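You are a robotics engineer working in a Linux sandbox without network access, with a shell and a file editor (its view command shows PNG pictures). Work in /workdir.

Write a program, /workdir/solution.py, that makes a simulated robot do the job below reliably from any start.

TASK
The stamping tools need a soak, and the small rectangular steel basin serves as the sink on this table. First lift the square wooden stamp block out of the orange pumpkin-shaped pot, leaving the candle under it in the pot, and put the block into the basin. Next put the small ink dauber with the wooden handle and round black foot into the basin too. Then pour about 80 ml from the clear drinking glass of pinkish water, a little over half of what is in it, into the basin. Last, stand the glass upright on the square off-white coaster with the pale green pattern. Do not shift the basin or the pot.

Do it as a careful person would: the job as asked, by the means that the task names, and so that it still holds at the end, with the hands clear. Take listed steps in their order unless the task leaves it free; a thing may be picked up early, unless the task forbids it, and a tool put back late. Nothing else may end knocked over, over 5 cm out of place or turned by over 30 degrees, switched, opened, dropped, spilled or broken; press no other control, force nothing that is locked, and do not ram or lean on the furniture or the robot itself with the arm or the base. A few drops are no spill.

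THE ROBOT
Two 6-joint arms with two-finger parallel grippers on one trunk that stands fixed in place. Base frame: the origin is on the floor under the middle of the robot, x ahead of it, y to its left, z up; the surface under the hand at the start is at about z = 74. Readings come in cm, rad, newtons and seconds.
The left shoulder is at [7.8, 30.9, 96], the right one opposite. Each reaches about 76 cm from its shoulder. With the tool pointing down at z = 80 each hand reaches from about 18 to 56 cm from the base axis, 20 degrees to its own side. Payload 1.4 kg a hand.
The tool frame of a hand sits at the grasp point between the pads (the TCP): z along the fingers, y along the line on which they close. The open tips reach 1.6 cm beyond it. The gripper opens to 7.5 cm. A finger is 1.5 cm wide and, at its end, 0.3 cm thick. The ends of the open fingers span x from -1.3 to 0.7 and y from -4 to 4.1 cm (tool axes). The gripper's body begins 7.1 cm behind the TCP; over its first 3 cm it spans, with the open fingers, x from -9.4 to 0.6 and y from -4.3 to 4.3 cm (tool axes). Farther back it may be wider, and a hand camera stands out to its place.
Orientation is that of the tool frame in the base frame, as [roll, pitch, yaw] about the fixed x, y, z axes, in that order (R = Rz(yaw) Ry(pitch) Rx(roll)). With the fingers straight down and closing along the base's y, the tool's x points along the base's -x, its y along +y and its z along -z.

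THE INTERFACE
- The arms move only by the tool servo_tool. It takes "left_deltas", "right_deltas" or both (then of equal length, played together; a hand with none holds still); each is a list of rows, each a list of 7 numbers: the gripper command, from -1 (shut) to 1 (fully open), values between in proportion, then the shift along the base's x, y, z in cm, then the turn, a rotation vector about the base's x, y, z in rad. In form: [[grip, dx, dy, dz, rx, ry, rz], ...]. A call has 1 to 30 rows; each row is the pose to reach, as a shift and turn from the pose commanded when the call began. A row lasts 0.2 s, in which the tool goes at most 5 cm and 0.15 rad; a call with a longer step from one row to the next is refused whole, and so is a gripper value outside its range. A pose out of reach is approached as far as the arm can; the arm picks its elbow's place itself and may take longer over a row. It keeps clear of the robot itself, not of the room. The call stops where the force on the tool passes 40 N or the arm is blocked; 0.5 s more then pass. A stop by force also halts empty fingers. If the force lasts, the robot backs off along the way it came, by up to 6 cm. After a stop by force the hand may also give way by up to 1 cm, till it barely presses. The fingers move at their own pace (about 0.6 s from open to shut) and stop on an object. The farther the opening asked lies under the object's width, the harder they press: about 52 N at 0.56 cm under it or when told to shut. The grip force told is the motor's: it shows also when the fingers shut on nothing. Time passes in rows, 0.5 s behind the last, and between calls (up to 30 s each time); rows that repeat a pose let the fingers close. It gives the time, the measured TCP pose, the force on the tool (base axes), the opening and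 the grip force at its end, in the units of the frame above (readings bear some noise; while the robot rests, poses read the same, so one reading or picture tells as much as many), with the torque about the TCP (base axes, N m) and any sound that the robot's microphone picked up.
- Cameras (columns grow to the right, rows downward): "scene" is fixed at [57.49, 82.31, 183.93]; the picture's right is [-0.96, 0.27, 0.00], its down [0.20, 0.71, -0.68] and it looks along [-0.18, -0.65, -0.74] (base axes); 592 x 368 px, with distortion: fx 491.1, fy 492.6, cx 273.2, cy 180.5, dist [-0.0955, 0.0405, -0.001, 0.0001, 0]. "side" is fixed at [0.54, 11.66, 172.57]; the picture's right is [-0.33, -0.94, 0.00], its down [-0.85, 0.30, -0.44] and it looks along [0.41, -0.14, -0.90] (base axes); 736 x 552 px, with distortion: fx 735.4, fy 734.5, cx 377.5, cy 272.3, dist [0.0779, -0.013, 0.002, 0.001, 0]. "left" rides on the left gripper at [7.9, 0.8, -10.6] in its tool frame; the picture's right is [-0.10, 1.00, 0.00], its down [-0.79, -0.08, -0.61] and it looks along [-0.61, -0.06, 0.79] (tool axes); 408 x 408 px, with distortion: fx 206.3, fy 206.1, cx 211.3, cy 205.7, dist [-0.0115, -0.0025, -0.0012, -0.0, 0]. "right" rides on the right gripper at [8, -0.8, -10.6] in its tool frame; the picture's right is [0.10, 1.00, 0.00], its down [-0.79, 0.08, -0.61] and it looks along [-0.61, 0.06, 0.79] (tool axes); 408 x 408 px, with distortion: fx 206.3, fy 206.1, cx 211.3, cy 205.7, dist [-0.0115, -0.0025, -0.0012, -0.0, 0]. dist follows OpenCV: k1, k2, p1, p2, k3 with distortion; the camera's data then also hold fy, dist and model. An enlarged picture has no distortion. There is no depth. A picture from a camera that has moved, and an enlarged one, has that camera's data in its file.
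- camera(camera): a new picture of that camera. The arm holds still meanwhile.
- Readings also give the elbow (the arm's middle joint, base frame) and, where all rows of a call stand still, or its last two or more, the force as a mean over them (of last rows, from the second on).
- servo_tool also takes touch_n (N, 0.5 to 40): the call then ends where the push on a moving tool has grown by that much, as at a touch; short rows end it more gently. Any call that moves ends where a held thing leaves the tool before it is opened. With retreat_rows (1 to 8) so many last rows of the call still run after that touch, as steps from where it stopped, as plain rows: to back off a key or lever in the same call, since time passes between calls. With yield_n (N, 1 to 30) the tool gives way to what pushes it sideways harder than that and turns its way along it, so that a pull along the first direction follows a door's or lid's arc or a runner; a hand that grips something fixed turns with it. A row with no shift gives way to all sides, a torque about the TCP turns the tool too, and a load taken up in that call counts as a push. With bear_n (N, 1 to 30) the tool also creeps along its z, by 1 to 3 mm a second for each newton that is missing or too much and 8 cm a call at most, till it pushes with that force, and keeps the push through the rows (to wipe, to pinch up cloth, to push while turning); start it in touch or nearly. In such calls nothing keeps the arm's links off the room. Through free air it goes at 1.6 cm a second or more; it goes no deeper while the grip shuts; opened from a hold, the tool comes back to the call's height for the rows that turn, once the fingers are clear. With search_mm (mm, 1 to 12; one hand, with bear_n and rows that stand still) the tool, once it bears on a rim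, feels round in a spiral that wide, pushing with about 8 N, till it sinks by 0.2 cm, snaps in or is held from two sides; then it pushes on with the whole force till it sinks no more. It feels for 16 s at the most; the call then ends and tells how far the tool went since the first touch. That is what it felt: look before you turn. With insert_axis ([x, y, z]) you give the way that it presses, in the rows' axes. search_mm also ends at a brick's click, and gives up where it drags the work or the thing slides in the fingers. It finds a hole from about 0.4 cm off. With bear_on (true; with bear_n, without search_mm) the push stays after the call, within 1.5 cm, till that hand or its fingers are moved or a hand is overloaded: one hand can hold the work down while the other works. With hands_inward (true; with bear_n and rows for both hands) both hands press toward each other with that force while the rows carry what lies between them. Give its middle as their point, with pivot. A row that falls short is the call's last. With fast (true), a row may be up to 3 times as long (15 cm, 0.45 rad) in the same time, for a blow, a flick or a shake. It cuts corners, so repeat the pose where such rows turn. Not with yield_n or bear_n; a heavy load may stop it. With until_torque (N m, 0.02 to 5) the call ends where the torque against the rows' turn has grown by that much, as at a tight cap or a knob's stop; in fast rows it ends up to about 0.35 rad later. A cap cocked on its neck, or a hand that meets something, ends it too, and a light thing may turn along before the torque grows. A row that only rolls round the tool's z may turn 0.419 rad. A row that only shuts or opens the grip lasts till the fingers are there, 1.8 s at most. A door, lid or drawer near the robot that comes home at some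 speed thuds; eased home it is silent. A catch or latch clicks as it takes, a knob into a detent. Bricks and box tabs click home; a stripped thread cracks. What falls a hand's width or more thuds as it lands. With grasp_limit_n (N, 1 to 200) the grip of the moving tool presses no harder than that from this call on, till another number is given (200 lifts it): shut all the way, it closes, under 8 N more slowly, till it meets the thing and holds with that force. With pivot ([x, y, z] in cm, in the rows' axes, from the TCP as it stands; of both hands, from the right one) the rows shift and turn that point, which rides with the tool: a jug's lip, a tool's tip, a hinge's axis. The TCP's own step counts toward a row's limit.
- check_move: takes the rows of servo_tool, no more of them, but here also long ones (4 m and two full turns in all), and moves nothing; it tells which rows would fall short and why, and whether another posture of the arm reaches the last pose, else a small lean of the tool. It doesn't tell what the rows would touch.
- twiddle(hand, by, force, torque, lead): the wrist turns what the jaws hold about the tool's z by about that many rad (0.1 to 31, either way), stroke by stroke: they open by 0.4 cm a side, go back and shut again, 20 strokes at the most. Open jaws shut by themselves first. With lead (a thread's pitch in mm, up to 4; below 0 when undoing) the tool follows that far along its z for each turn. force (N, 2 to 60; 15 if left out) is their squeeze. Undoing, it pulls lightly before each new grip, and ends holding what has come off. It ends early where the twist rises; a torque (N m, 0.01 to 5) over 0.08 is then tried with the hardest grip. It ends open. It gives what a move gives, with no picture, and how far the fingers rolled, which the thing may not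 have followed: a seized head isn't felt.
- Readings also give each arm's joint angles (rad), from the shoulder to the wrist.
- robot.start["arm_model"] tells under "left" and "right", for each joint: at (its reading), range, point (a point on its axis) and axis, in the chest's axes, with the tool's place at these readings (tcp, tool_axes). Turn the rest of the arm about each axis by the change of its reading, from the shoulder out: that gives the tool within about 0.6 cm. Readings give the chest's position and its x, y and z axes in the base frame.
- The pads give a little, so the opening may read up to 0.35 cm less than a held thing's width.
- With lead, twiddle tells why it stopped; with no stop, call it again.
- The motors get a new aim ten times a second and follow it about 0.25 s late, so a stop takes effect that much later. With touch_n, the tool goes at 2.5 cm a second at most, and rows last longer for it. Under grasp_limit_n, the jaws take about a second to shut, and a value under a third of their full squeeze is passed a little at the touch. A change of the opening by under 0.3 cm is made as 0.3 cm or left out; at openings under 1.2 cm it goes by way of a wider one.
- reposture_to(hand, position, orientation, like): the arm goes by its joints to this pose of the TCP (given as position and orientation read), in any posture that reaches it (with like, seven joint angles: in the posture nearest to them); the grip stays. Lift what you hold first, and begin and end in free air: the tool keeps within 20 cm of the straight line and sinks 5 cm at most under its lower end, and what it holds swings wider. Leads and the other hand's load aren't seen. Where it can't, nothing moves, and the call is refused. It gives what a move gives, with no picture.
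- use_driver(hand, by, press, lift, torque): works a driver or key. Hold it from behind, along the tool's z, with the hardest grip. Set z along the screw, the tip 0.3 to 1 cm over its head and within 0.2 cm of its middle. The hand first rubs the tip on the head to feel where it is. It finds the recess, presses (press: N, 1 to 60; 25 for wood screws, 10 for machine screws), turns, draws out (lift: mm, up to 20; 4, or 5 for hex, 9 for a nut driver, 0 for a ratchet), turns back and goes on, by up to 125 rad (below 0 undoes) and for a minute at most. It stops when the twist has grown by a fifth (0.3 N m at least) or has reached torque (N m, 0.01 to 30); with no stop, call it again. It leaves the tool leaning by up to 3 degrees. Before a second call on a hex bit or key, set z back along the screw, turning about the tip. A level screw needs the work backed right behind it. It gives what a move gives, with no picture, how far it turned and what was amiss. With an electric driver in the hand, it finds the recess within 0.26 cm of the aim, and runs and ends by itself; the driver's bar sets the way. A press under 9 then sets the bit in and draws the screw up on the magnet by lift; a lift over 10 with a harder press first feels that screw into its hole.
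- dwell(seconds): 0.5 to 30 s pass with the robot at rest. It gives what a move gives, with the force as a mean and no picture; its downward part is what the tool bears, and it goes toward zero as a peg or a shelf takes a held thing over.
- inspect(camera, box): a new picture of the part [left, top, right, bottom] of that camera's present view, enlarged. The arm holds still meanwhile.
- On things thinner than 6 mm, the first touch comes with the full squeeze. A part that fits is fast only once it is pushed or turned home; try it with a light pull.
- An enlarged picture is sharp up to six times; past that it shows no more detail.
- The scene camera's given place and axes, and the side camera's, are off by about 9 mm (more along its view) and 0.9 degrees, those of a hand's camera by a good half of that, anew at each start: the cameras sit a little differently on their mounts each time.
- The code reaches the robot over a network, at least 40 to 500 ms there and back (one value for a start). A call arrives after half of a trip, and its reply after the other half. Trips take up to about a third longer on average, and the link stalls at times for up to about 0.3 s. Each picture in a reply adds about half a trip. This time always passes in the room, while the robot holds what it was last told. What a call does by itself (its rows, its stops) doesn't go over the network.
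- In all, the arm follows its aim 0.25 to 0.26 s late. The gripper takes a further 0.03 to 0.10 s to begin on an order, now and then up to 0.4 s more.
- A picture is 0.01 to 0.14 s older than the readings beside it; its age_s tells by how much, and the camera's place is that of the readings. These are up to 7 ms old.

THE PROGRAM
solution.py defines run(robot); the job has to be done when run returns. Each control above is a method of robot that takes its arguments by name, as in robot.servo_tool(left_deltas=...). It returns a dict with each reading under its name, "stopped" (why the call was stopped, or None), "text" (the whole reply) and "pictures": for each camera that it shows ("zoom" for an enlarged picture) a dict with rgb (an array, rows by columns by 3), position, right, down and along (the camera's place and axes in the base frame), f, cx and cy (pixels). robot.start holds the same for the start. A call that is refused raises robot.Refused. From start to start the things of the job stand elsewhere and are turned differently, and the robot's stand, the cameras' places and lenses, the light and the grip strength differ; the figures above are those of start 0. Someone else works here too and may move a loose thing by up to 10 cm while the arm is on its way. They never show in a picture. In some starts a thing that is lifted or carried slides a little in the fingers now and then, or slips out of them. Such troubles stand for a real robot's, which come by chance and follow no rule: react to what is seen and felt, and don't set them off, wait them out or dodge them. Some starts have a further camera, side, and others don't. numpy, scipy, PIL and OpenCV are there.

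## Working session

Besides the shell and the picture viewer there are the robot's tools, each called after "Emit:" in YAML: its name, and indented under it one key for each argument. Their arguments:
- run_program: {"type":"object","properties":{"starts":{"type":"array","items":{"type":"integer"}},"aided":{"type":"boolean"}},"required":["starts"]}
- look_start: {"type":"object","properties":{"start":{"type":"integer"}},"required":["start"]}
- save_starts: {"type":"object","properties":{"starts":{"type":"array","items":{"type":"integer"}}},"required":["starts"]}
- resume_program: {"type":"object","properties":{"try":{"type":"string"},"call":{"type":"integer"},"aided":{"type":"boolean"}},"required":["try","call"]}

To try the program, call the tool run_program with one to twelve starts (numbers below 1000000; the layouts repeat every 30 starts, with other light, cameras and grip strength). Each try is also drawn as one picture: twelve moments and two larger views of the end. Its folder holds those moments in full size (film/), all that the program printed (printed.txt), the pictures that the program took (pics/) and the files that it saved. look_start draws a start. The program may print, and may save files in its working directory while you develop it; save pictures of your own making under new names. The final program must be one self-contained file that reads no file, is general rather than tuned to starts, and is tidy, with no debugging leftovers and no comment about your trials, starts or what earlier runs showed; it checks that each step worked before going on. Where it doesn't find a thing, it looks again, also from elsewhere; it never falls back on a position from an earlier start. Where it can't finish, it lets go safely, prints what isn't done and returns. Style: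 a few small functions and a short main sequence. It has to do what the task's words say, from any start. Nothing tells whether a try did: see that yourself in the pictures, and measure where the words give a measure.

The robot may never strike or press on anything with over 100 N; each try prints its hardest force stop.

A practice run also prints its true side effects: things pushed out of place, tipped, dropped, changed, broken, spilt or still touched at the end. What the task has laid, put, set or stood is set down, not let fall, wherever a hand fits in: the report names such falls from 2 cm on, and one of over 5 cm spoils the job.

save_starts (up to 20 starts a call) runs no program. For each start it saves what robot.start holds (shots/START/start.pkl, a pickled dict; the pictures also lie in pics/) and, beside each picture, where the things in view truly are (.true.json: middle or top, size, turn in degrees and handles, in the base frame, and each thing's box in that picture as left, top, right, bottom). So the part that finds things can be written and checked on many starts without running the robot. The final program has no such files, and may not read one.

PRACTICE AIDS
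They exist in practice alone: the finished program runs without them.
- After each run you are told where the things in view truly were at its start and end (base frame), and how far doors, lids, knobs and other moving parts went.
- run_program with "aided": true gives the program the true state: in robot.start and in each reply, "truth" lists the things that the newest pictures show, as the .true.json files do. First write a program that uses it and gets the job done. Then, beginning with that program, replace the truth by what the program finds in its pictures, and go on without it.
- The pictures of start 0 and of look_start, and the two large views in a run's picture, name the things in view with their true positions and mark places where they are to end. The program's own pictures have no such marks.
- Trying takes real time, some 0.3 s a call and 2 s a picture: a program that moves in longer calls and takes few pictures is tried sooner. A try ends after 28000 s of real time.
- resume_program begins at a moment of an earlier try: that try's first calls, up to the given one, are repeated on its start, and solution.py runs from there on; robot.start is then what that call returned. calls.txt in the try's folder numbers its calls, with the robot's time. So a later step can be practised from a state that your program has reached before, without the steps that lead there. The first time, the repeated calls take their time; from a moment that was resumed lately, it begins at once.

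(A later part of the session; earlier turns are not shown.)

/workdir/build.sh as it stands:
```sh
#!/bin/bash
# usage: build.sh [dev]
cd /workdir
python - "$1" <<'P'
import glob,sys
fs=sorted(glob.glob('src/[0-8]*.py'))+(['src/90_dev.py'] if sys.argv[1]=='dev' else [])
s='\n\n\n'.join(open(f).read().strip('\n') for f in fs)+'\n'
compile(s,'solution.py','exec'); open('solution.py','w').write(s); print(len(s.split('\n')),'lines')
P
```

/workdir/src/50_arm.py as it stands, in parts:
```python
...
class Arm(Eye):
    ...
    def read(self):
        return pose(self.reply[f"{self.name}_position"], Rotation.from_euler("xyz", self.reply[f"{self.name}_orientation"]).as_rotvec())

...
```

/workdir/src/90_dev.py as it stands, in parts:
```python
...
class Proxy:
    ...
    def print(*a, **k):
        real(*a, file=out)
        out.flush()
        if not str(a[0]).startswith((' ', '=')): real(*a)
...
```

```bash
cd /workdir && cat src/25_water.py src/30_world.py
```

```text
# ---------------------------------------------------------------- the glass from close by, and its water

GLASS_FLOOR, GLASS_TAPER = 1.13, 0.049
GLASS_WALLS = Outline(0.1, (edge_or_line, ALL, [arc(3.85, 9.1, 0, 352, 45), *mirrored(line((0.85, 3.83, 8.6), (0.78, 3.46, 1), 14))]),
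                      (any_edge, ALL, [arc(3.47, 0.05, -72, 72, 24), arc(3.4, GLASS_FLOOR, -55, 55, 16)]))
# The near and the far edge of the water's surface: each is sharp, and it is pinker below than above.
SHORES = [arc(1, 0, 60, -60, 25), arc(1, 0, 125, 235, 25)]
WATER_LINES = [Outline(0.07, (any_edge, ALL, SHORES)), Outline(0.2, (pink_inside, ALL, SHORES))]


def bore(height):
    return 3.27 + GLASS_TAPER * height


def tilt_keeping(water):
    """The tilt in degrees at which just so many ml stay in the glass."""
    x, z = choices(np.arange(-3.8, 3.8, 0.05), np.arange(GLASS_FLOOR + 0.025, 9.2, 0.05))
    slices = 2 * np.sqrt(np.maximum(bore(z) ** 2 - x ** 2, 0)) * 0.05 ** 2
    leaves_at = np.degrees(np.arctan2(9.2 - z, bore(9.2) - x))
    order = np.argsort(-np.minimum(leaves_at, 90))
    return np.interp(water, np.cumsum(slices[order]), leaves_at[order])


def fit_glass(view, expected):
    """The pose of the glass near the expected one, in which it may have slid or swung, and its score."""
    sight = spot(inverse(expected) @ view.camera)
    spin = yawed((0, 0, 0), np.degrees(np.arctan2(sight[1], sight[0])))
    expected = expected @ spin
    ahead, up, swing = choices([-0.7, 0, 0.7], np.arange(-1, 1.1, 0.5), np.radians(np.arange(-12, 13, 4)))
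    starts = expected @ pose(xyz(ahead, 0, 8 + up), xyz(0, swing, 0)) @ pose(-8 * UP)
    frames, scores = refine(view, GLASS_WALLS, starts, 0.35, (2.5, 2.5, 0.1))
    scores -= 0.06 * np.linalg.norm(carried(frames, HULLS["glass"]) - carried(expected, HULLS["glass"]), axis=-1).mean(-1)
    frames, scores = refine(view, GLASS_WALLS, frames[np.argsort(-scores)[:3]], 0.15, (1.5, 1.5, 0.1))
    return frames[np.argmax(scores)] @ inverse(spin), scores.max()


def water_in(view, glass, expected):
    """The ml in the upright glass, by the ring where the surface meets the wall, and the score of that ring."""
    level, roll, pitch = choices(np.arange(GLASS_FLOOR + 0.4, 7.5, 0.04), np.arange(-3, 4, 1.5), np.arange(-3, 4, 1.5))
    water = np.pi / 3 / GLASS_TAPER * (bore(level) ** 3 - bore(GLASS_FLOOR) ** 3)
    rings = facing(view, carried(glass, xyz(0, 0, level))) @ pose(turn=np.radians(xyz(roll, pitch, 0)))
    rings[:, :3, :2] *= bore(level)[:, None, None]
    scores = sum(view.score(lines, rings, max(1.4, lines.detail * view.scale(spot(glass)))) for lines in WATER_LINES)
    best = np.argmax(scores - 0.004 * (roll ** 2 + pitch ** 2) - ((water - expected) / 100) ** 2)
    return water[best], scores[best]
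# ---------------------------------------------------------------- where things are

HANDS = ("left", "right")
EYES = (*HANDS, "side", "scene")
# What things lie in or on: half length, half width, and the height at which they rest there.
HOLDERS = {"pot": (6, 6, 7.5), "basin": (7, 4.5, 0.7), "coaster": (4.5, 4.5, 0.6)}
PERIOD = {"block": 90, "basin": 180, "coaster": 90}
# The least score of a find, and how well it tells distance (as a share of it), tilt and turn (degrees).
SIGHTING = {"pot": (0.45, 0.025, 999, 999), "dauber": (0.5, 0.025, 999, 999), "coaster": (0.5, 0.012, 999, 1.5),
            "basin": (0.42, 0.008, 1.5, 1), "glass": (0.28, 0.015, 999, 999), "block": (0.55, 0.02, 999, 2)}


def spreads(shift, rise, tilt, spin):
    return np.diag(np.square([shift, shift, rise, *np.radians([tilt, tilt, spin])]))


class World:
    """A Kalman filter over the poses of the things and over the errors of the hands and cameras."""

    def __init__(self):
        self.fix, self.at, self.eyes, self.edge = {eye: np.zeros(6) for eye in EYES}, {}, {}, 28.0
        self.arms, self.full, self.water = [], None, None
        self.clear = np.array([(26.0, 72), (-46, 36)])
        self.slots = {name: np.arange(6) + 6 * k for k, name in enumerate([*EYES, *OUTLINES])}
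        self.cover = np.zeros((6 * len(self.slots),) * 2)
        for eye in EYES:
            self.loosen(eye, spreads(0.7, 0.7, 3, 3) if eye in HANDS else spreads(0.7, 1.2, 0.7, 0.7))

    def loosen(self, name, spread):
        self.cover[np.ix_(self.slots[name], self.slots[name])] += spread

    def put(self, name, frame, doubt):
        self.at[name] = yawed(spot(frame), yaw_of(frame))
        self.cover[self.slots[name]] = self.cover[:, self.slots[name]] = 0
        self.loosen(name, spreads(doubt, 0.1, 0, 5 * doubt))

    def within(self, name, vessel):
        if name not in self.at or vessel not in self.at:
            return False
        x, y, _ = np.abs(spot(inverse(self.at[vessel]) @ self.at[name]))
        return x < HOLDERS[vessel][0] and y < HOLDERS[vessel][1]

    def drop(self, name, frame, doubt):
        """Puts the thing on whatever lies below the frame."""
        self.at[name] = frame
        floor = next((size[2] for vessel, size in HOLDERS.items() if self.within(name, vessel)), 0)
        self.put(name, yawed(xyz(*spot(frame)[:2], TABLE + floor), yaw_of(frame)), doubt)

    def standing(self, name, seen):
        """A sighting set upright at the height where the thing stands."""
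        return yawed(xyz(*spot(seen)[:2], spot(self.at[name])[2] if name in self.at else TABLE), yaw_of(seen))

    def aim(self, view):
        view.camera = nudged(view.read, self.fix[view.eye]) @ view.mount

    def misfit(self, name, seen, view):
        """How a sighting differs from the expected one, the slope of that over all errors, and its weight."""
        middle, period = pose(OUTLINES[name].middle), PERIOD.get(name, 1)
        seen = seen @ yawed((0, 0, 0), period * round((yaw_of(self.at[name]) - yaw_of(seen)) / period)) @ middle
        sight = spot(inverse(seen) @ view.camera)

        def gap(step):
            camera = nudged(view.read, self.fix[view.eye] + step[:6]) @ view.mount
            miss = inverse(seen) @ view.camera @ inverse(camera) @ nudged(self.at[name], step[6:]) @ middle
            return np.r_[spot(miss), turn_between(pose(), miss)]

        miss, slope = gap(np.zeros(12)), np.zeros((6, len(self.cover)))
        slope[:, np.r_[self.slots[view.eye], self.slots[name]]] = np.transpose([gap(1e-4 * e) - miss for e in np.eye(12)]) / 1e-4
        _, share, tilt, spin = SIGHTING[name]
        pixel = np.linalg.norm(sight) / view.lens[0, 0]
        blur = 0.05 + (0.6 + 0.8 * (name in ("pot", "dauber"))) * pixel
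        noise = spreads(blur, blur, tilt * (1 + 6 * pixel), spin * (1 + 6 * pixel))
        noise[:3, :3] += (share + 0.05 * pixel) ** 2 * np.outer(sight, sight)
        return miss, slope, inverse(slope @ self.cover @ slope.T + noise)

    def expects(self, name, seen, view):
        if name not in self.at:
            return False
        miss, _, weight = self.misfit(name, seen, view)
        return miss @ weight @ miss < 20

    def take_in(self, name, seen, view):
        if not self.expects(name, seen, view):
            self.put(name, self.standing(name, seen), 10)
        miss, slope, weight = self.misfit(name, seen, view)
        gain = self.cover @ slope.T @ weight
        self.cover -= gain @ slope @ self.cover
        steps = {key: -(gain @ miss)[slot] for key, slot in self.slots.items()}
        self.fix = {eye: fix + steps[eye] for eye, fix in self.fix.items()}
        self.at = {key: nudged(frame, steps[key]) for key, frame in self.at.items()}
        self.aim(view)


def around(frame, reach):
    return spot(frame)[:2, None] + (-reach, reach)


class Eye:
    """A camera, with the way in which it finds things and brings the world up to date."""

    def __init__(self, robot, world, name):
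        self.robot, self.world, self.name = robot, world, name
        self.told = self.mount = pose()
        world.eyes[name] = self
        self.white = np.log(np.full(3, 190.0))

    def mask(self, view):
        """A fixed camera has nothing of its own in the way."""

    def view_of(self, picture):
        view = View(picture)
        view.eye, view.read, view.mount = self.name, view.camera @ inverse(self.told), self.mount
        self.world.aim(view)
        self.mask(view)
        return view

    def view(self):
        view = self.view_of(self.robot.camera(camera=self.name)["pictures"][self.name])
        view.white = self.white = view.table_colour(self.white)
        return view

    def zoom(self, view, points):
        """An enlarged picture of these points."""
        pixels, size = view.pixels(points), np.array(view.rgb.shape[1::-1])
        half = np.minimum(size * max(0.12, 0.68 * (np.ptp(pixels, axis=0) / size).max()), size / 2)
        middle = np.clip((pixels.min(0) + pixels.max(0)) / 2, half, size - half)
        box = [int(edge) for edge in (*(middle - half), *(middle + half))]
        close = self.view_of(self.robot.inspect(camera=self.name, box=box)["pictures"]["zoom"])
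        rays = xyz(*choices(*np.linspace((20, 20), size - 20, 15).T), 1) @ inverse(close.lens).T
        spots = carried(close.camera, 30 * rays)
        close.white = view.white + np.median(close.colours(close.pixels(spots), 1) - view.colours(view.pixels(spots), 1), 0)
        return close

    def seek(self, view, name, *where):
        if name == "coaster" and "glass" in self.world.at:
            view = view.without(HULLS["glass"], self.world.at["glass"])
        return search(view, name, *where)

    def confirm(self, view, name, frame):
        close = self.zoom(view, carried(frame, HULLS[name]))
        benefit = 0.8 * self.world.expects(name, frame, view)
        frame, score = self.seek(close, name, around(frame, 2.5), self.world.standing(name, frame), benefit)
        if score > SIGHTING[name][0]:
            self.world.take_in(name, frame, close)
            self.world.aim(view)
        return score > SIGHTING[name][0]

    def find(self, view, name, wanted):
        """Seeks a thing where it should be, and a wanted one farther off too; tells whether it was found."""
        world, least, fits = self.world, SIGHTING[name][0], []
        if name in world.at:
            fits.append(self.seek(view, name, around(world.at[name], 3), world.at[name], 0.8))
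            fits = [fit for fit in fits if world.expects(name, fit[0], view)]
        if wanted:
            area = around(world.at[name], 13) if name in world.at else world.clear
            fits.append(self.seek(view, name, np.clip(area, *world.clear.T[..., None]), world.standing(name, pose())))
        frame, score = max(fits, key=lambda fit: fit[1], default=(None, 0))
        if wanted and score > 0.55 * least and self.confirm(view, name, frame):
            return True
        if score > 1.1 * least and world.expects(name, frame, view):
            world.take_in(name, frame, view)
            return True
        return False

    def look(self, *wanted):
        """Takes a picture; gives those of the wanted things that it shows."""
        view = self.view()
        others = [name for name, frame in self.world.at.items() if name not in wanted and view.overlooks(name, frame, 0.95)]
        return [name for name in [*others, *wanted] if self.find(view, name, name in wanted) and name in wanted]

    def find_table_edge(self):
        """The shelves, and the end of the table's clear part, lie at known distances behind its front edge."""
        view, xs = self.view(), np.arange(38, 20, -0.25)
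        scores = np.max([view.score(TABLE_EDGE, yawed(xyz(xs, 0, TABLE), yaw), 3) for yaw in np.arange(-4, 4.1, 0.5)], 0)
        if scores.max() > 0.4:
            self.world.edge = xs[np.argmax(scores > 0.8 * scores.max())] - 0.3
            self.world.clear[0] = self.world.edge + np.array([0, 37])
```

```bash
cd /workdir && cat src/40_plan.py src/50_arm.py
```

```text
# ---------------------------------------------------------------- planning
# Poses are chosen from many candidates by a risk that grows as a joint nears its end or as the hand
# or its load nears something in the room.

# Things as upright solids: half length, half width, rounding and height.
SOLIDS = [("pot", 0, 0, 9.2, 9), ("pot", 0, 0, 7.8, 11.6), ("basin", 6.3, 3.8, 1.2, 6), ("glass", 0, 0, 4, 9.2),
          ("dauber", 0, 0, 1.7, 1.3), ("dauber", 0, 0, 1.2, 7), ("block", 1.8, 1.8, 0.2, 2.4)]
HOLLOWS = {"pot": [(0, 0, 5.9, 11.6)], "basin": [(6.2, 3.7, 1.1, 6), (5.9, 3.4, 1.0, 2.2)]}
# A finger from tip to root: z, its front and back x, and its thickness.
FINGER_CUTS = [(1.6, 0.7, -1, 0.3), (0.8, 0.7, -1.7, 0.4), (0, 0.7, -2.3, 0.5), (-1, 0.7, -3.4, 0.7), (-2, 0.8, -4.7, 1.05),
               (-3, 0.9, -6, 1.4), (-4, 1, -9.4, 1.8), (-5, 1, -9.4, 2.1), (-6.5, 1.1, -9.4, 2.2)]
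# The gripper's body and its camera as balls: middle and radius.
BODY = np.array([(x, y, -8.6, 1.5) for x in (-0.7, -8) for y in (-3, 3)]
                + [(-4.4, 0, -13, 3.5), (8, 0, -10.6, 2.4), (4, 0, -12.5, 2.2)])


def arm_shape(hand, tools):
    """For read tool poses: how far (rad) the joints are from their ends, and the middles of the wrist's motors."""
    x, z = tools[..., :3, 0], tools[..., :3, 2]
    wrist = spot(tools) - 16.66 * z - 4.4 * x
    arm = wrist - (6, 30 if hand == "left" else -30, 96)
    out = unit(arm * (1, 1, 0))
    pitch = np.arctan2((z * out).sum(-1), -z[..., 2])[..., None]
    link, across = np.sin(pitch) * out - np.cos(pitch) * UP, np.cos(pitch) * out + np.sin(pitch) * UP
    ahead, rise = ((arm - 7.38 * link) * out).sum(-1) - 2, (arm - 7.38 * link)[..., 2]
    stretch = np.hypot(ahead, rise)
    bend = np.arccos(np.clip((stretch ** 2 - 26.4 ** 2 - 25.22 ** 2) / (2 * 26.4 * 25.22), -1, 1))
    shoulder = np.arctan2(ahead, rise) - np.arctan2(25.22 * np.sin(bend), 26.4 + 25.22 * np.cos(bend))
    flex = np.pi - pitch[..., 0] - shoulder - bend - 0.24
    sway = np.arcsin(np.clip((z * np.cross(UP, out)).sum(-1), -1, 1))
    roll = np.arccos(np.clip(-(across * x).sum(-1), -1, 1))
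    room = np.min([(50.8 - stretch) / 12, 2.5 - bend, 1.53 - np.abs(flex), 1.3 - np.abs(sway), 2.05 - roll,
                   shoulder + 0.9, (ahead - 6) / 20], 0)
    return room, np.stack([wrist, wrist - 7.38 * link, wrist + 6 * across, wrist + 10.5 * across], -2)


def finger_points(width):
    points = np.array([(x, width / 2 + thick, z) for z, front, back, thick in FINGER_CUTS
                       for x in (front, (front + back) / 2, back)])
    return np.concatenate([points, points * (1, -1, 1)])


def gaps(world, points, skip=(), inside=None):
    """How far the points are from each obstacle; with inside, they must keep within that thing's hollow."""
    x, y, z = points[..., 0] - world.edge, points[..., 1], points[..., 2]
    shelves = np.maximum(30 - x + np.clip(0.2 * (118 - z), 0, 1.5), 108.8 - z)
    boxes = np.max([36 - x, z - 91.5, -10 - y], 0)
    found = [z - TABLE + 1.2, shelves, boxes, np.maximum(41.5 - x, z - 84), np.maximum(points[..., 0] - 15, z - 92)]
    solids = [(name, 1, *size) for name, *size in SOLIDS if name in world.at and name not in (*skip, inside)]
    for name, sign, half_x, half_y, radius, top in solids + [(inside, -1, *size) for size in HOLLOWS.get(inside, [])]:
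        local = (points - spot(world.at[name])) @ world.at[name][:3, :3]
        beyond = np.abs(local[..., :2]) - (half_x, half_y)
        level = np.linalg.norm(np.maximum(beyond, 0), axis=-1) + np.minimum(beyond.max(-1), 0) - radius
        found.append(np.maximum(sign * level, local[..., 2] - top))
    return np.array(found)


def risk(arm, tools, width, load=None, skip=(), inside=None, margin=0.6):
    """About 1 for a pose that just keeps its margins, and far more for one that doesn't."""
    room, motors = arm_shape(arm.name, nudged(tools, -arm.world.fix[arm.name]))
    points = finger_points(width)
    if load:
        points, skip = np.concatenate([points, carried(load[1], HULLS[load[0]])]), (*skip, load[0])
    fingers = gaps(arm.world, carried(tools, points), skip, inside).min(-1)
    body = gaps(arm.world, np.concatenate([carried(tools, BODY[:, :3]), motors], -2), skip) - np.r_[BODY[:, 3], [3.4] * 4]
    clear = np.concatenate([fingers, body.min(-1)])
    return steep((margin - clear) / (0.2 + margin / 4)).sum(0) + steep((0.07 - room) / 0.045)


def steep(value):
    return np.exp(np.minimum(value, 4)) * np.maximum(value - 3, 1)


def raised(tools, height, back=0):
    """The poses moved up, and back along their heading."""
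    ahead = np.cross(tools[..., :3, 1], UP)
    return pose(np.asarray(height, float)[..., None] * UP - np.asarray(back, float)[..., None] * unit(ahead)) @ tools


def between(start, end, shares):
    """Poses on the straight way, whose heading swings by way of straight ahead."""
    swing = heading_of(end) - heading_of(start)
    rest = turn_between(yawed((0, 0, 0), swing) @ start, end)
    frames = yawed((0, 0, 0), (shares - 1) * swing) @ pose(turn=np.outer(shares - 1, rest)) @ end
    frames[:, :3, 3] = spot(start) + np.outer(shares, spot(end) - spot(start))
    return frames


def route(arm, goal):
    """Waypoints to the goal: across at the height and the distance from the robot that are safest."""
    start, best = arm.tool, []
    for top, pull, side in zip(*choices([0, 88, 91, 94, 97, 101, 105], [0, 4, 9, 15], [-8, 0, 8])):
        vias = [pose((-pull, side, max(top - spot(end)[2], 0))) @ end for end in (start, goal)]
        legs = list(zip([start, *vias], [*vias, goal]))
        tools = np.concatenate([between(a, b, np.arange(1, count + 1) / count) for (a, b), count in zip(legs, (5, 14, 5))])
        length = sum(np.linalg.norm(spot(b) - spot(a)) for a, b in legs)
        best.append((risk(arm, tools[:-1], arm.width, arm.load, margin=1.8).sum() + 0.04 * length, len(best), vias))
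    return [*min(best)[2], goal]


def viewpoint(arm, name, goal, tried=()):
    """A pose near the goal from which the hand's camera looks down on the thing; after vain tries, a new and wider view."""
    thing = arm.world.at[name]
    up, back, side, dip, swing = choices(np.arange(2, 23, 2.5), np.arange(-3, 19, 3), np.arange(-9, 10, 3), [0, 11, 22], [-35, 0, 35])
    tools = yawed(spot(thing), swing) @ pose(-spot(thing)) @ raised(goal, up, back) @ pose(xyz(0, side, 0), xyz(0, np.radians(dip), 0))
    points = np.concatenate([1.15 * HULLS[name], arc(3 + 5 * len(tried), 2, count=18)])
    sight = spot(tools @ arm.mount) - carried(thing, OUTLINES[name].middle[None])
    costs = risk(arm, tools, arm.width, arm.load, margin=2.2) + 12 * (1 - arm.blank_view().shows(points, inverse(tools) @ thing))
    costs += 8 * np.maximum(0.68 - unit(sight)[:, 2], 0) + 0.08 * np.linalg.norm(sight, axis=1) + 0.02 * dip + 0.015 * np.abs(swing)
    for tool in tried:
        costs += np.maximum(5 - 0.5 * np.linalg.norm(spot(tools @ arm.mount) - spot(tool @ arm.mount), axis=1), 0)
    return tools[np.argmin(costs)]


# For each thing: the height at which it is held, the spot on the pads, the opening to come in with,
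# the least and the greatest width of a good grip, and how far it is lifted.
Grip = namedtuple("Grip", "height pad opening least most lift")
GRIPS = {"block": Grip(2.15, (-0.3, 0, 0.7), 5.8, 3.4, 4.6, 6.5),
         "dauber": Grip(5.4, (-0.3, 0, 0.7), 4.8, 1.5, 2.7, 4.0),
         "glass": Grip(6.75, (0, 0, 0), 3.8, 0.5, 1.3, 3.0)}
# The glass's curved wall holds the fingers the farther apart, the deeper they sit on it.
EMPTY, LOOSE = 0.12, 0.35
HOVER = 4.0
HEADINGS = np.arange(0, 360, 10.0)
# How high above the table each thing comes to rest in the end; the block floats.
RESTS = {"block": 0.8, "dauber": 0.4, "glass": 0.6}
LIP = np.array([3.9, 0, 9.2])


def hold(name, pitch, side=0):
    """The thing's pose in the tool frame; the glass is pinched by the wall on that side of it."""
    grip = GRIPS[name]
    at = xyz(0, 3.65 * side, grip.height) + abs(side) * xyz((pitch - 48) / 50, 0, pitch / 33)
    return inverse(tool_pose(at, 0, pitch) @ pose(np.negative(grip.pad)))


def cheapest(costs, *options):
    best = np.argmin(costs)
    return (costs[best], *(option[best] for option in options))


def awkward(arm, tools):
    """A slight preference for headings along the arm."""
    along = unit((spot(tools) - (6, 30 if arm.name == "left" else -30, 0)) * (1, 1, 0))
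    return 0.5 * (1 - (np.cross(tools[..., :3, 1], UP) * along).sum(-1))


def plan_pick(arm, name, held):
    world, grip = arm.world, GRIPS[name]
    headings = yaw_of(world.at[name]) + np.arange(0, 360, 90) if name == "block" else HEADINGS
    tools = yawed(spot(world.at[name]), headings) @ inverse(held)
    inside = "pot" if world.within(name, "pot") else None
    costs = sum(risk(arm, raised(tools, up), grip.opening, skip=[name], inside=inside) for up in (0, max(HOVER, grip.lift)))
    return cheapest(costs + awkward(arm, tools), tools)


def plan_into_basin(arm, name, held):
    """The block goes near the middle and the dauber towards a corner, out of the water's way."""
    u, v, heading = choices(np.arange(-4.5, 4.6, 1.5 if name == "block" else 0.9), np.arange(-2, 2.1, 1), HEADINGS)
    at = carried(arm.world.at["basin"], xyz(u, v, RESTS[name]))
    tools, width = yawed(at, heading) @ inverse(held), GRIPS[name].most
    costs = sum(risk(arm, raised(tools, up), width, (name, held), inside="basin") for up in (0, 7))
    return cheapest(costs + awkward(arm, tools) + (0 if name == "block" else 1.2 - 0.6 * np.abs(v)), tools)


def plan_onto_coaster(arm, held):
    tools = yawed(spot(arm.world.at["coaster"]) + RESTS["glass"] * UP, HEADINGS) @ inverse(held)
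    costs = sum(risk(arm, raised(tools, up), GRIPS["glass"].opening, ("glass", held)) for up in (0, 4))
    return cheapest(costs + awkward(arm, tools), tools)


def pouring(spout, turn, tilt, held):
    """The tool pose that tips the glass along the spout's x, its lip above the spout and its lowest edge level with it."""
    lift = pose(xyz(0, 0, LIP[2] * np.cos(np.radians(tilt))), xyz(0, np.radians(tilt), 0))
    return spout @ lift @ pose(-LIP) @ yawed((0, 0, 0), turn) @ inverse(held)


def plan_pour(arm, held):
    """Water creeps back along the glass, so all of its underside has to be over the basin."""
    world, pinch = arm.world, spot(inverse(held))
    way, skew, v, aside, low = choices([0, 180], np.arange(-30, 31, 10), [-1, 0, 1], np.arange(-72, 73, 12), [7.5, 9])
    turn = 180 - np.degrees(np.arctan2(pinch[1], pinch[0])) + aside
    spouts = world.at["basin"] @ yawed((0, 0, 0), way) @ yawed(xyz(0, v, low), skew) @ pose((3.4, 0, 0))
    drips = carried(spouts, line((2, 0, 0), (-8.7, 0, 0), 12))
    margin = ((7.3, 4.8) - np.abs(carried(inverse(world.at["basin"]), drips)[..., :2])).min((1, 2))
    costs = 2 * steep((1.3 - margin) / 0.5) + 0.1 * low + 0.003 * np.abs(aside)
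    if world.within("dauber", "basin"):
        costs += steep((1.8 - np.linalg.norm((drips - spot(world.at["dauber"]))[..., :2], axis=-1).min(1)) / 0.6)
    for tilt in (0, 30, 52, 69):
        costs += risk(arm, pouring(spouts, turn, tilt, held), 1, ("glass", held), margin=0.9)
    return cheapest(costs, pouring(spouts, turn, 0, held), spouts)


def choose_grip(arms, name):
    """The arm and the hold with which the thing is best taken and then brought where it must go."""
    options = []
    for arm in arms:
        for pitch, side in zip(*choices(np.arange(10, 66, 5), [-1, 1] if name == "glass" else [0])):
            held = hold(name, pitch, side)
            cost = plan_pick(arm, name, held)[0] + ((pitch - 20) / 20) ** 2
            if cost < min([300, *(option[0] for option in options)]):
                cost += (plan_pour(arm, held)[0] + plan_onto_coaster(arm, held)[0] if side
                         else plan_into_basin(arm, name, held)[0])
                options.append((cost, len(options), arm, held))
    if not options:
        raise Trouble(f"the {name} is out of reach")
    return min(options)[2:]


# ---------------------------------------------------------------- moving

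OPEN = 7.5
PARK = {"left": tool_pose((24, 40, 104), 10, 10), "right": tool_pose((24, -40, 104), -10, 10)}


def distance(a, b):
    """How far two poses are apart, in cm and in degrees."""
    return np.linalg.norm(spot(a) - spot(b)), np.degrees(np.linalg.norm(turn_between(a, b)))


def moved(a, b, cm, degrees):
    return max(np.divide(distance(a, b), (cm, degrees))) > 1


def leg(start, end, pace):
    """The rows of a straight way that starts and stops gently."""
    swing = abs(heading_of(end) - heading_of(start))
    count = int(max(*np.divide(distance(start, end), (3, 4.5)), swing / 4.5) / pace) + 1
    shares = np.arange(1, count + 1) / count
    return between(start, end, shares ** 2 * (3 - 2 * shares))


class Arm(Eye):
    """An arm with the camera on its hand. Its poses are those of the true fingers, as far as they are known."""

    def __init__(self, robot, world, name):
        super().__init__(robot, world, name)
        self.reply, self.opening, self.load, self.origin = robot.start, OPEN, None, None
        view = View(robot.start["pictures"][name])
        (fingers,), (score,) = refine(view, OPEN_FINGERS, self.read[None], 0.6, (0, 0, 0), 25)
        self.told = inverse(self.read) @ view.camera
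        self.mount = inverse(fingers) @ view.camera if score > 0.4 else self.told

    @property
    def read(self):
        return pose(self.reply[f"{self.name}_position"], Rotation.from_euler("xyz", self.reply[f"{self.name}_orientation"]).as_rotvec())

    @property
    def tool(self):
        return nudged(self.read, self.world.fix[self.name])

    @property
    def width(self):
        return self.reply[f"{self.name}_width"]

    def mask(self, view):
        tool = view.camera @ inverse(self.mount)
        view.hide_hand(tool, self.width)
        if self.load:
            view.hide(HULLS[self.load[0]], tool @ self.load[1])

    def blank_view(self):
        """What the camera has in view, in the tool's frame."""
        view = View(self.robot.start["pictures"][self.name])
        view.camera = self.mount
        self.mask(view)
        return view

    def follow(self, poses):
        """Runs through the poses, one to a row. A block without force is only the joints sticking."""
        start, before = self.tool, self.read
        poses = np.concatenate([leg(start, poses[0], 1.3), poses[1:]])
        for part in np.array_split(poses, -(-len(poses) // 30)):
            rows = [[2 * self.opening / OPEN - 1, *(spot(row) - spot(start)), *turn_between(start, row)] for row in part]
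            self.reply = self.robot.servo_tool(**{f"{self.name}_deltas": np.array(rows).tolist()})
            start = part[-1]
            if stopped := self.reply["stopped"]:
                break
        change = np.hypot(*np.divide(distance(before, self.read), (20, 50)))
        self.world.loosen(self.name, spreads(0.4, 0.4, 1, 1) * change ** 2)
        if self.load and self.width < EMPTY:
            raise Trouble(f"the {self.unload(4)} slipped out of the fingers")
        if stopped and ("blocked" not in stopped or np.linalg.norm(self.reply[f"{self.name}_ft_force"]) > 27):
            raise Trouble(stopped)

    def unload(self, doubt):
        """Notes that the load has left the hand, and where it will have come to rest; gives its name."""
        (name, held), self.load = self.load, None
        self.world.drop(name, self.tool @ held, doubt)
        return name

    def glide(self, *goals, pace=1.0):
        self.follow(np.concatenate([leg(start, end, pace) for start, end in zip([self.tool, *goals], goals)]))

    def settle(self, goal, within, pace=1.0):
        """Makes up for what the soft joints fall short."""
        for _ in range(2):
            if moved(self.tool, goal, within, 4 * within):
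                self.glide(goal, pace=pace)

    def move(self, goal, within=1.5, pace=1.0):
        self.glide(goal, pace=pace)
        self.settle(goal, within, pace)

    def travel(self, goal, within=1.5):
        if moved(self.tool, goal, 2, 8):
            self.glide(*route(self, goal), pace=0.7 if self.load else 1.0)
            if self.reply["stopped"]:
                raise Trouble(self.reply["stopped"])
            self.settle(goal, within, 0.7)

    def descend(self, goal, *heights):
        """The joints stick when they reverse, so the hand is set right in stages of one way down."""
        for height in heights:
            self.move(raised(goal, height), within=2, pace=0.3)

    def ease(self, goal, step, patience):
        """Goes up or down in steps, keeping the rest of the goal's pose, until it is there or has stuck so often."""
        stuck = 0
        for _ in range(15):
            gap = (spot(goal) - spot(self.tool))[2]
            if gap / step < 0.4 or stuck == patience:
                break
            self.glide(raised(goal, step - gap), pace=0.4)
            stuck = stuck + 1 if (gap - (spot(goal) - spot(self.tool))[2]) / step < 0.35 else 0

    def grip(self, opening):
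        self.opening = opening
        self.follow(np.array([self.tool] * 2))

    def see_glass(self, expected):
        """A close picture of the glass between the fingers, with its pose in it, or None if it doesn't show."""
        view = self.zoom(self.view(), carried(expected, HULLS["glass"]))
        view.free[:] = 1
        view.hide_hand(self.tool, self.width)
        glass, score = fit_glass(view, expected)
        return view, glass if score > 0.55 else None

    def verify(self, name):
        """Corrects the place of a thing from close by; false if it should show there but doesn't."""
        if name == "glass":
            view, glass = self.see_glass(self.world.at[name])
            if found := glass is not None and self.world.expects(name, glass, view):
                self.world.take_in(name, glass, view)
            return found
        view, frame = self.view(), self.world.at[name]
        return not view.overlooks(name, frame, 0.5) or self.find(view, name, False) or not view.overlooks(name, frame, 0.7)

    def review_hold(self):
        """Measures anew how the glass hangs in the fingers; gives the picture."""
        view, glass = self.see_glass(self.tool @ self.load[1])
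        if glass is not None:
            self.load = "glass", inverse(self.tool) @ glass
        return view
```

```bash
cd /workdir && cat src/60_steps.py src/90_dev.py
```

```text
# ---------------------------------------------------------------- the job

LOOKOUTS = [("right", tool_pose((31, -12, 105), 8, 18)), ("left", tool_pose((32, 14, 106), -12, 20)),
            ("right", tool_pose((37, -16, 106), 0, 28)), ("right", tool_pose((30, -20, 98), 0, 10)), ("side", None), ("scene", None)]
WOOD_IN_BASIN = [(xyz(*choices(np.arange(-7, 7.1, 0.25), np.arange(-4.5, 4.6, 0.25), 6)), (*WOOD[:2], 0.02))]
DOSE = 80


def park(world, but=None):
    for arm in world.arms:
        if arm is not but and moved(arm.tool, PARK[arm.name], 12, 12):
            arm.travel(PARK[arm.name], 3)


def survey(world, *names):
    """Looks from one place after the other until all of these things are known."""
    for name, place in LOOKOUTS:
        missing, eye = [thing for thing in names if thing not in world.at], world.eyes.get(name)
        if missing and eye and not getattr(eye, "load", None):
            if place is not None:
                park(world, eye)
                eye.travel(place, 3)
            eye.look(*missing)
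    if missing := [thing for thing in names if thing not in world.at]:
        raise Trouble(f"not found: {', '.join(missing)}")


def look_round(world):
    arm = world.eyes["right"]
    park(world, arm)
    arm.travel(LOOKOUTS[0][1], 3)
    arm.find_table_edge()
    survey(world, "pot", "basin", "dauber", "glass", "coaster")
    world.drop("block", world.at["pot"], 8)
    arm = world.eyes["left"]
    park(world, arm)
    arm.travel(LOOKOUTS[1][1], 3)
    arm.look("block")


def approach(arm, name, plan, hover):
    """Brings the hand over the first pose of the plan, looking twice on the way; gives its poses as last corrected."""
    world, tried = arm.world, []
    wanted = [name] + [other for vessel in ("pot", "basin") if world.within("block", vessel)
                       for one, other in ((vessel, "block"), ("block", vessel)) if one == name]
    doubted = False
    for _ in range(5):
        known, poses = dict(world.at), plan()[1:]
        arm.travel(viewpoint(arm, name, poses[0], tried))
        if name not in arm.look(*wanted):
            tried.append(arm.tool)
            continue
        if any(moved(known[thing], world.at[thing], 2, 8 if thing == name else 360) for thing in wanted):
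            known, poses, doubted = dict(world.at), plan()[1:], False
        arm.travel(raised(world.at[name] @ inverse(known[name]) @ poses[0], hover), 1)
        if arm.verify(name) or doubted:
            return world.at[name] @ inverse(known[name]) @ np.array(poses)
        doubted = True
    raise Trouble(f"the {name} is not to be found")


def close_on(arm, name, goal):
    """Lowers the open fingers round the thing and shuts them; their width tells whether they must sit higher or deeper."""
    world, grip = arm.world, GRIPS[name]
    for _ in range(3):
        arm.grip(grip.opening)
        arm.descend(goal, 1.8, 0)
        if name == "glass":
            goal = inverse(world.at[name]) @ goal
            arm.verify(name)
            goal = world.at[name] @ goal
            if moved(goal, arm.tool, 0.9, 6):
                arm.descend(goal, 1.8, 0)
            arm.ease(goal, -0.4, 3)
        arm.grip(0)
        if grip.least < arm.width < grip.most:
            return
        if arm.width < EMPTY:
            break
        goal = raised(goal, 0.5 if arm.width > grip.most else -0.4)
    arm.grip(grip.opening)
    arm.move(raised(goal, HOVER), pace=0.4)
    raise Trouble(f"the fingers missed the {name}")


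def pick_up(world, name):
    """Gives the arm that holds the thing, after taking it if none does."""
    for arm in world.arms:
        if arm.load:
            return arm
    arm, held = choose_grip(world.arms, name)
    park(world, arm)
    close_on(arm, name, *approach(arm, name, lambda: plan_pick(arm, name, held), HOVER))
    arm.origin = world.at.pop(name)
    arm.load = name, inverse(arm.tool) @ arm.origin
    arm.ease(raised(arm.tool, GRIPS[name].lift), 1.8, None)
    if name == "glass":
        arm.review_hold()
    return arm


def set_down(arm, goal):
    name, held = arm.load
    if name == "glass":
        arm.review_hold()
        goal = goal @ held @ inverse(arm.load[1])
    arm.descend(goal, 3, 1.3)
    arm.ease(goal, -0.6, 2)
    if name != "block":
        arm.ease(raised(goal, -1.5), -0.5, 1)
    arm.unload(0.8)
    arm.grip(GRIPS[name].opening if name == "glass" else arm.width + 1)
    arm.move(raised(arm.tool, 5 if name == "glass" else 8), pace=0.4)
    arm.opening = OPEN
    arm.travel(viewpoint(arm, name, arm.tool))


def put_back(arm):
    goal = arm.origin @ inverse(arm.load[1])
    arm.travel(raised(goal, GRIPS[arm.load[0]].lift))
    set_down(arm, goal)


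def check_pinch(arm):
    if arm.width < LOOSE:
        put_back(arm)
        raise Trouble("the glass slid in the fingers and has to be taken anew")


def into_basin(world, name):
    if not world.within(name, "basin"):
        arm = pick_up(world, name)
        set_down(arm, *approach(arm, "basin", lambda: plan_into_basin(arm, *arm.load), 7.5))
    arm = min(world.arms, key=lambda arm: distance(arm.tool, world.at["basin"])[0])
    arm.travel(viewpoint(arm, "basin", arm.tool))
    if "basin" not in arm.look("basin", "block"):
        raise Trouble("the basin doesn't show")
    view = arm.view()
    if name != "block":
        view = view.without(HULLS["block"], world.at["block"])
    if view.likeness(WOOD_IN_BASIN, world.at["basin"]) < 1:
        raise Trouble(f"the {name} doesn't show in the basin")


def water_held(arm, expected):
    for _ in range(3):
        arm.reply = arm.robot.dwell(seconds=1.5)
        view = arm.review_hold()
        water, score = water_in(view, arm.tool @ arm.load[1], expected)
        if score > 0.65:
            return water
        arm.move(raised(arm.tool, 0.5, 2))
    raise Trouble("the water doesn't show in the glass")


def tip(arm, spout, onset, tilt):
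    """Tips the glass over the spout as far as the tilt, and rights it again; gives the tilt that it reached."""
    held = arm.load[1]
    turn = yaw_of(arm.tool @ held) - yaw_of(spout)

    def reached():
        ahead, _, up = (inverse(spout) @ arm.tool @ held)[:3, 2]
        return np.degrees(np.arctan2(ahead, up))

    def swing(end, step, rest=0):
        tilts = np.linspace(reached(), end, int(abs(end - reached()) / step) + 2)[1:]
        arm.follow(pouring(spout, turn, np.r_[tilts, [end] * rest], held))

    arm.move(pouring(spout, turn, 0, held))
    try:
        for end in (12, 26, onset - 6):
            swing(end, 3.5)
        swing(tilt - 2.5, 1.3)
        for _ in range(8):
            if reached() < tilt - 0.5:
                swing(min(reached() + 2, tilt), 1, 2)
        swing(reached(), 1, 8)
        return reached()
    finally:
        if arm.load:
            swing(20, 3)
            swing(0, 3)
            arm.move(pouring(spout, turn, 0, held), within=0.8)


def pour(world):
    """Pours a little short of the dose, reads the level, and makes up what is missing."""
    arm = pick_up(world, "glass")
    check_pinch(arm)
    _, spout = approach(arm, "basin", lambda: plan_pour(arm, arm.load[1]), 0)
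    world.water = water_held(arm, world.water or 140)
    world.full = world.full or world.water
    offset, tips = -3, 0
    while world.full - world.water < DOSE - 5:
        check_pinch(arm)
        if (tips := tips + 1) > 5:
            raise Trouble("too little water comes out")
        reached = tip(arm, spout, tilt_keeping(world.water), tilt_keeping(world.full - DOSE) + offset)
        world.water = water_held(arm, min(world.water, world.full - DOSE + 10))
        offset = np.clip(reached - tilt_keeping(world.water), -8, 10)


def onto_coaster(world):
    arm = pick_up(world, "glass")
    set_down(arm, *approach(arm, "coaster", lambda: plan_onto_coaster(arm, arm.load[1]), HOVER))
    if "glass" not in arm.look("glass", "coaster"):
        raise Trouble("the glass doesn't show on the coaster")
    if distance(world.at["glass"], pose(0.6 * UP) @ world.at["coaster"])[0] > 1.8:
        raise Trouble("the glass stands too near the coaster's edge")


def recover(world):
    """Takes an empty hand back from where it failed, and opens it."""
    for arm in world.arms:
        if not arm.load and arm.opening < OPEN:
            name = min(world.at, key=lambda name: distance(arm.tool, world.at[name])[0])
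            arm.travel(viewpoint(arm, name, arm.tool))
            arm.grip(OPEN)


def let_go(world):
    """Puts whatever is still held back where it was taken from, and clears the hands away."""
    for arm in world.arms:
        if arm.load:
            put_back(arm)
    recover(world)
    park(world)


def persist(robot, world, step, *names):
    """Tries a step a few times; tells whether it worked."""
    for _ in range(5):
        try:
            recover(world)
            step(world, *names)
            return True
        except (Trouble, robot.Refused) as trouble:
            print("Setback:", trouble)
    return False


def run(robot):
    world = World()
    world.arms = [Arm(robot, world, hand) for hand in HANDS]
    for camera in set(robot.start["pictures"]) & {"side", "scene"}:
        Eye(robot, world, camera)
    steps = [("finding the things", look_round), ("the block into the basin", into_basin, "block"),
             ("the dauber into the basin", into_basin, "dauber"), ("the pouring", pour), ("the glass onto the coaster", onto_coaster)]
    while steps and persist(robot, world, *steps[0][1:]):
        steps.pop(0)
    persist(robot, world, let_go)
    print(f"Not done: {', '.join(step[0] for step in steps)}." if steps else f"Done, with {world.full - world.water:.0f} ml poured.")
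# DEV APPENDIX
import pickle, sys, time, traceback
np.set_printoptions(precision=2, suppress=True, linewidth=220)
NAMES = {'block': 'flower rubber stamp', 'dauber': 'ink dauber', 'basin': 'cleaner tank', 'glass': 'dye cup', 'coaster': 'coaster blank', 'pot': 'pumpkin bowl'}
INJECT = {}
LOG, STATE = [], dict(truth={}, n=0, clock=0)


def _hp(t):
    return '(%5.1f %5.1f %5.1f h%4.0f p%3.0f)' % (*spot(t), heading_of(t), np.degrees(np.arccos(np.clip(-t[2, 2], -1, 1))))


def _fr(t):
    return '(%5.1f %5.1f %5.1f y%4.0f t%3.0f)' % (*spot(t), yaw_of(t), tilt_of(t))


def _true(n):
    t = STATE['truth'].get(NAMES[n])
    return '' if t is None else 'true(%5.1f %5.1f %5.1f y%4.0f t%3.0f)' % (*t['centre'][:2], t['foot_top_z'][0], t['yaw'], t.get('tilt', 0))


class Proxy:
    def __init__(self, robot):
        self.r, self.start, self.Refused = robot, robot.start, robot.Refused

    def __getattr__(self, name):
        def call(**kw):
            if name == 'servo_tool' and STATE.get('holding') in INJECT:
                rows = next(iter(kw.values()))
                if INJECT[STATE['holding']] == 'mid' and len(rows) >= 12:
                    for row in rows[len(rows) // 2:][:3]: row[0] = 0.6
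                    print('INJECT', INJECT.pop(STATE['holding']), STATE['holding'])
                elif INJECT[STATE['holding']] == 'lift' and STATE.get('lifted', 0) > 1.5:
                    rows += [list(rows[-1]) for _ in range(6)]
                    for row in rows[1:3]: row[0] = 0.6
                    print('INJECT', INJECT.pop(STATE['holding']), STATE['holding'])
            o = getattr(self.r, name)(**kw)
            STATE['n'] += 1
            STATE['clock'] = o.get('clock', STATE['clock'])
            if 'truth' in o:
                STATE['truth'] = {t['name']: t for t in o['truth']}
                for k, t in STATE['truth'].items():
                    old = STATE.setdefault('was', {}).get(k)
                    if old is not None and k in NAMES.values() and k not in STATE.get('touched', ()) and np.linalg.norm(np.subtract(old, t['centre'])[:2]) > 1.2:
                        print('MOVED', k, STATE['n'], np.round(old, 1), np.round(t['centre'], 1))
                    STATE['was'][k] = t['centre']
            if (o['stopped'] or 'reach' in o['text'] or 'sound' in o['text'] or 'hear' in o['text'] or 'thud' in o['text']):
                print('   !!', STATE['n'], '|', ' '.join(l for l in o['text'].split('\n') if not l.startswith(('left_', 'right_', 'chest', 'clock', 'right joints', 'left joints')))[:300])
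            return o
        return call


def _wrap(owner, name, after=None, before=None):
    old = getattr(owner, name) if owner is not None else globals()[name]

    def new(*a, **k):
        if before: before(*a, **k)
        r = old(*a, **k)
        if after: after(r, *a, **k)
        return r
    if owner is None: globals()[name] = new
    else: setattr(owner, name, new)


def _view_of(view, eye, picture):
    view.entry = dict(n=STATE['n'], eye=eye.name, picture=picture, camera=view.camera, mount=eye.mount, told=eye.told, at=dict(eye.world.at),
                      load=getattr(eye, 'load', None), width=getattr(eye, 'width', None), truth=STATE['truth'], view=view, found=[], step=STATE.get('step'))
    LOG.append(view.entry)
    if view.entry['load'] and view.lens[0, 0] < 210:
        print('     %d held %s %s %s' % (STATE['n'], eye.load[0], _fr(eye.tool @ eye.load[1]), _true(eye.load[0])))


def _search(r, view, name, area, guess, *a):
    view.entry['found'].append((name, r[0], r[1], view.camera))
    print('     %d %s %s %-7s %.2f %s %s' % (view.entry['n'], view.eye[0], 'Z' if view.lens[0, 0] > 210 else ' ', name, r[1], _fr(r[0]), _true(name)))


def _take(world, name, seen, view):
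    if name in world.at:
        miss, _, w = world.misfit(name, seen, view)
        print('        take %s chi %.1f miss %s' % (name, miss @ w @ miss, miss[:3]))


def _before_follow(arm, poses):
    STATE['holding'] = arm.load and arm.load[0]
    if arm.load: STATE['lifted'] = spot(arm.tool @ arm.load[1])[2] - spot(arm.origin)[2]


def _follow(r, arm, poses, **k):
    if arm.load:
        STATE.setdefault('touched', set()).add(NAMES[arm.load[0]])
        ws = STATE.setdefault('ws', [])
        if not ws or abs(ws[-1] - arm.width) > 0.05: ws.append(round(arm.width, 2))
    print('  %d t%.0f %s %2d %s -> %s d%s w%.2f F%s fix%s %s' % (STATE['n'], STATE['clock'], arm.name[0], len(poses), _hp(poses[-1]), _hp(arm.tool), spot(arm.tool) - spot(poses[-1]), arm.width,
          np.round(arm.reply[arm.name + '_ft_force']), np.round(arm.world.fix[arm.name] * [1, 1, 1, 57.3, 57.3, 57.3], 1), k or ''))


def _step(name):
    def before(*a, **k):
        STATE['step'] = name + ' ' + ' '.join(x for x in a if isinstance(x, str))
        print('==', STATE['step'], 'cpu %.0f' % time.process_time())
    return before


_wrap(Eye, 'view_of', _view_of)
_wrap(None, 'search', _search)
_wrap(World, 'take_in', before=_take)
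_wrap(Arm, 'follow', _follow, _before_follow)
for _n in ('survey', 'approach', 'pick_up', 'close_on', 'set_down', 'pour', 'tip', 'water_held', 'onto_coaster', 'let_go'): _wrap(None, _n, before=_step(_n))


def _fit(r, view, expected):
    view.entry['glass'] = (r[0], r[1], view.camera, expected)
    h = view.mount @ inverse(view.camera) @ r[0]
    print('     %d fit %.2f moved %.2f %.1f rim %s pitch %.1f roll %.1f %s %s' % (view.entry['n'], r[1], *distance(expected, r[0]), carried(h, np.array([[0, 0, 9.2]]))[0],
          np.degrees(np.arctan2(-h[0, 2], -h[2, 2])), np.degrees(h[1, 2]), _fr(r[0]), _true('glass')))


def _water(r, view, glass, expected):
    view.entry['water'] = (r[0], r[1], glass)
    print('water %.0f (%.2f)' % r)


_wrap(None, 'fit_glass', _fit)
_wrap(None, 'water_in', _water)
_wrap(None, 'tip', lambda r, arm, spout, onset, tilt: print('tilt %.1f -> %.1f' % (tilt, r)))
_wrap(View, 'likeness', lambda r, view, patches, f: patches is WOOD_IN_BASIN and print('     wood %.3f' % view.likeness([(patches[0][0], (*WOOD[:2], 1))], f)))
_run = run


def run(robot):
    STATE['truth'] = {t['name']: t for t in robot.start.get('truth', [])}
    global print
    real, out, lines = print, open('log.txt', 'w'), []

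    def print(*a, **k):
        real(*a, file=out)
        out.flush()
        if not str(a[0]).startswith((' ', '=')): real(*a)
    try:
        _run(Proxy(robot))
    except Exception:
        print(traceback.format_exc()[-700:])
    for e in LOG:
        e['white'] = e.pop('view').white
    pickle.dump(LOG, open('log.pkl', 'wb'))
    print('end clock %.0f cpu %.0f widths' % (STATE['clock'], time.process_time()), STATE.get('ws'))
```

```bash
cd /workdir && ./build.sh dev && ls runs | tail -20 && for d in runs/*015*; do echo $d; done; ls runs/$(ls runs | tail -1)
```

```text
1377 lines
014_start12
014_start14
014_start15
014_start16
014_start17
014_start18
015_start16
015_start19
015_start21
015_start22
015_start24
015_start25
016_start16
016_start19
016_start24
017_start0
017_start1
017_start26
017_start27
017_start28
runs/015_start16
runs/015_start19
runs/015_start21
runs/015_start22
runs/015_start24
runs/015_start25
calls.txt
film
film.png
log.pkl
log.txt
pics
printed.txt
solution.py
```

```bash
cd /workdir && cat > g1.py <<'E'
import re,glob,sys
import numpy as np
for d in sorted(glob.glob(sys.argv[1])):
    try: L=open(d+'/log.txt').read().split('\n')
    except: continue
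    out=[]
    for l in L:
        m=re.match(r'\s+(\d+) held (block|dauber) \((.*?)y.*true\((.*?)y.*t\s*(-?\d+)\)',l)
        if m:
            a=np.array(m[3].split(),float); b=np.array(m[4].split(),float)
            out.append('%s%.1f/t%s'%(m[2][0],(b-a)[2],m[5]))
    print(d[5:],' '.join(out))
E
python g1.py 'runs/01[2345]*'
```

```text
012_start10 b-0.1/t2 b-0.1/t2 b0.2/t1 b0.3/t1 b0.3/t0
012_start11 b0.0/t2 b-0.3/t1 b0.1/t1 b0.3/t1 b0.3/t1 d-0.1/t0 d0.0/t2 d-0.1/t0 d-0.1/t0 d-0.3/t0 d-0.2/t1
012_start12 b-0.1/t2 b-0.2/t1 b-0.6/t5 b-0.5/t5 b-0.5/t5 d-0.1/t2 d0.0/t2 d-0.2/t3 d-0.2/t3 d-0.2/t3 d-0.1/t2
012_start2 b-0.1/t2 b-1.0/t7 b-0.9/t4 b-0.9/t4 b-0.6/t8 b-0.7/t2 b-0.7/t2 b-0.8/t9 b-0.9/t3 b-1.0/t3 b-1.0/t3 d0.0/t1 d-0.1/t1 d-0.4/t2 d-0.1/t2 d0.0/t0
012_start5 b-0.2/t2 b-0.2/t1 b-0.1/t0 b0.1/t0 b0.2/t0 d-0.1/t2 d-0.9/t11 d0.2/t4 d0.2/t4 d0.1/t4 d0.2/t4
012_start7 b-0.2/t2 b-0.3/t9 b-0.6/t3 b-0.6/t3 b-0.4/t3 b-0.4/t2 d-0.1/t2 d-0.4/t5 d-0.4/t4 d-0.4/t4 d-0.2/t4
012_start8 b0.1/t0 b0.3/t11 b-0.1/t1 b-0.1/t1 b0.0/t1 b0.0/t2 d-0.1/t4 d0.0/t3 d-0.4/t4 d-0.5/t4 d-0.5/t5
012_start9 b-0.1/t1 b-0.3/t1 b-0.2/t1 b0.1/t1 b0.1/t1 d-0.1/t1 d-0.3/t11 d-0.3/t2 d-0.1/t2 d0.0/t0
013_start10 b-0.1/t2 b0.1/t0 d-0.2/t3 d-0.1/t3 d-0.1/t3
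013_start12 b-0.3/t0 b0.0/t2 d-0.1/t2 d0.0/t3
013_start2 b-0.7/t3 b-0.2/t2 b-0.2/t2 b0.0/t10 b-0.1/t2 b-0.1/t2 b-0.1/t11 b-0.2/t2 b-0.2/t12 b-0.1/t2 d0.0/t2 d0.0/t4
013_start5 b-0.2/t1 b0.0/t1 d-0.9/t13 d0.3/t1 d0.3/t1
014_start12 b-0.2/t1 b-0.1/t2 d-0.1/t2 d-0.1/t3
014_start14 b-0.3/t1 b0.0/t2 d-0.4/t2 d0.2/t1 d0.2/t1
014_start15 b-0.2/t1 b-0.3/t1 d0.3/t9 d-0.6/t4 d-0.6/t4
014_start16 b0.2/t2 b0.3/t3 b1.2/t7 d-0.6/t21 d-0.6/t21 d-0.7/t23 d0.0/t9 d0.5/t1 d0.5/t1
014_start17 b-0.4/t1 b-0.3/t1 d-0.6/t21 d-0.3/t1 d-0.3/t1
014_start18 b-0.2/t1 b-0.1/t1 d0.0/t2 d-0.2/t1
015_start16 b-0.1/t1 b-0.3/t5 d0.1/t5 d-0.4/t7
015_start19 b0.1/t11 b-0.4/t2 d0.0/t2 d-0.4/t1
015_start21 b-0.6/t2 b-1.1/t4 d0.0/t3 d-0.1/t3
015_start22 b-0.3/t10 b-0.6/t2 b-0.8/t9 b-0.5/t1 d-0.2/t10 d-0.4/t2
015_start24 b-0.1/t1 b-0.2/t0 d0.0/t1 d-0.1/t1
015_start25 b-0.3/t1 b0.0/t1 d0.1/t2 d-0.1/t0
```

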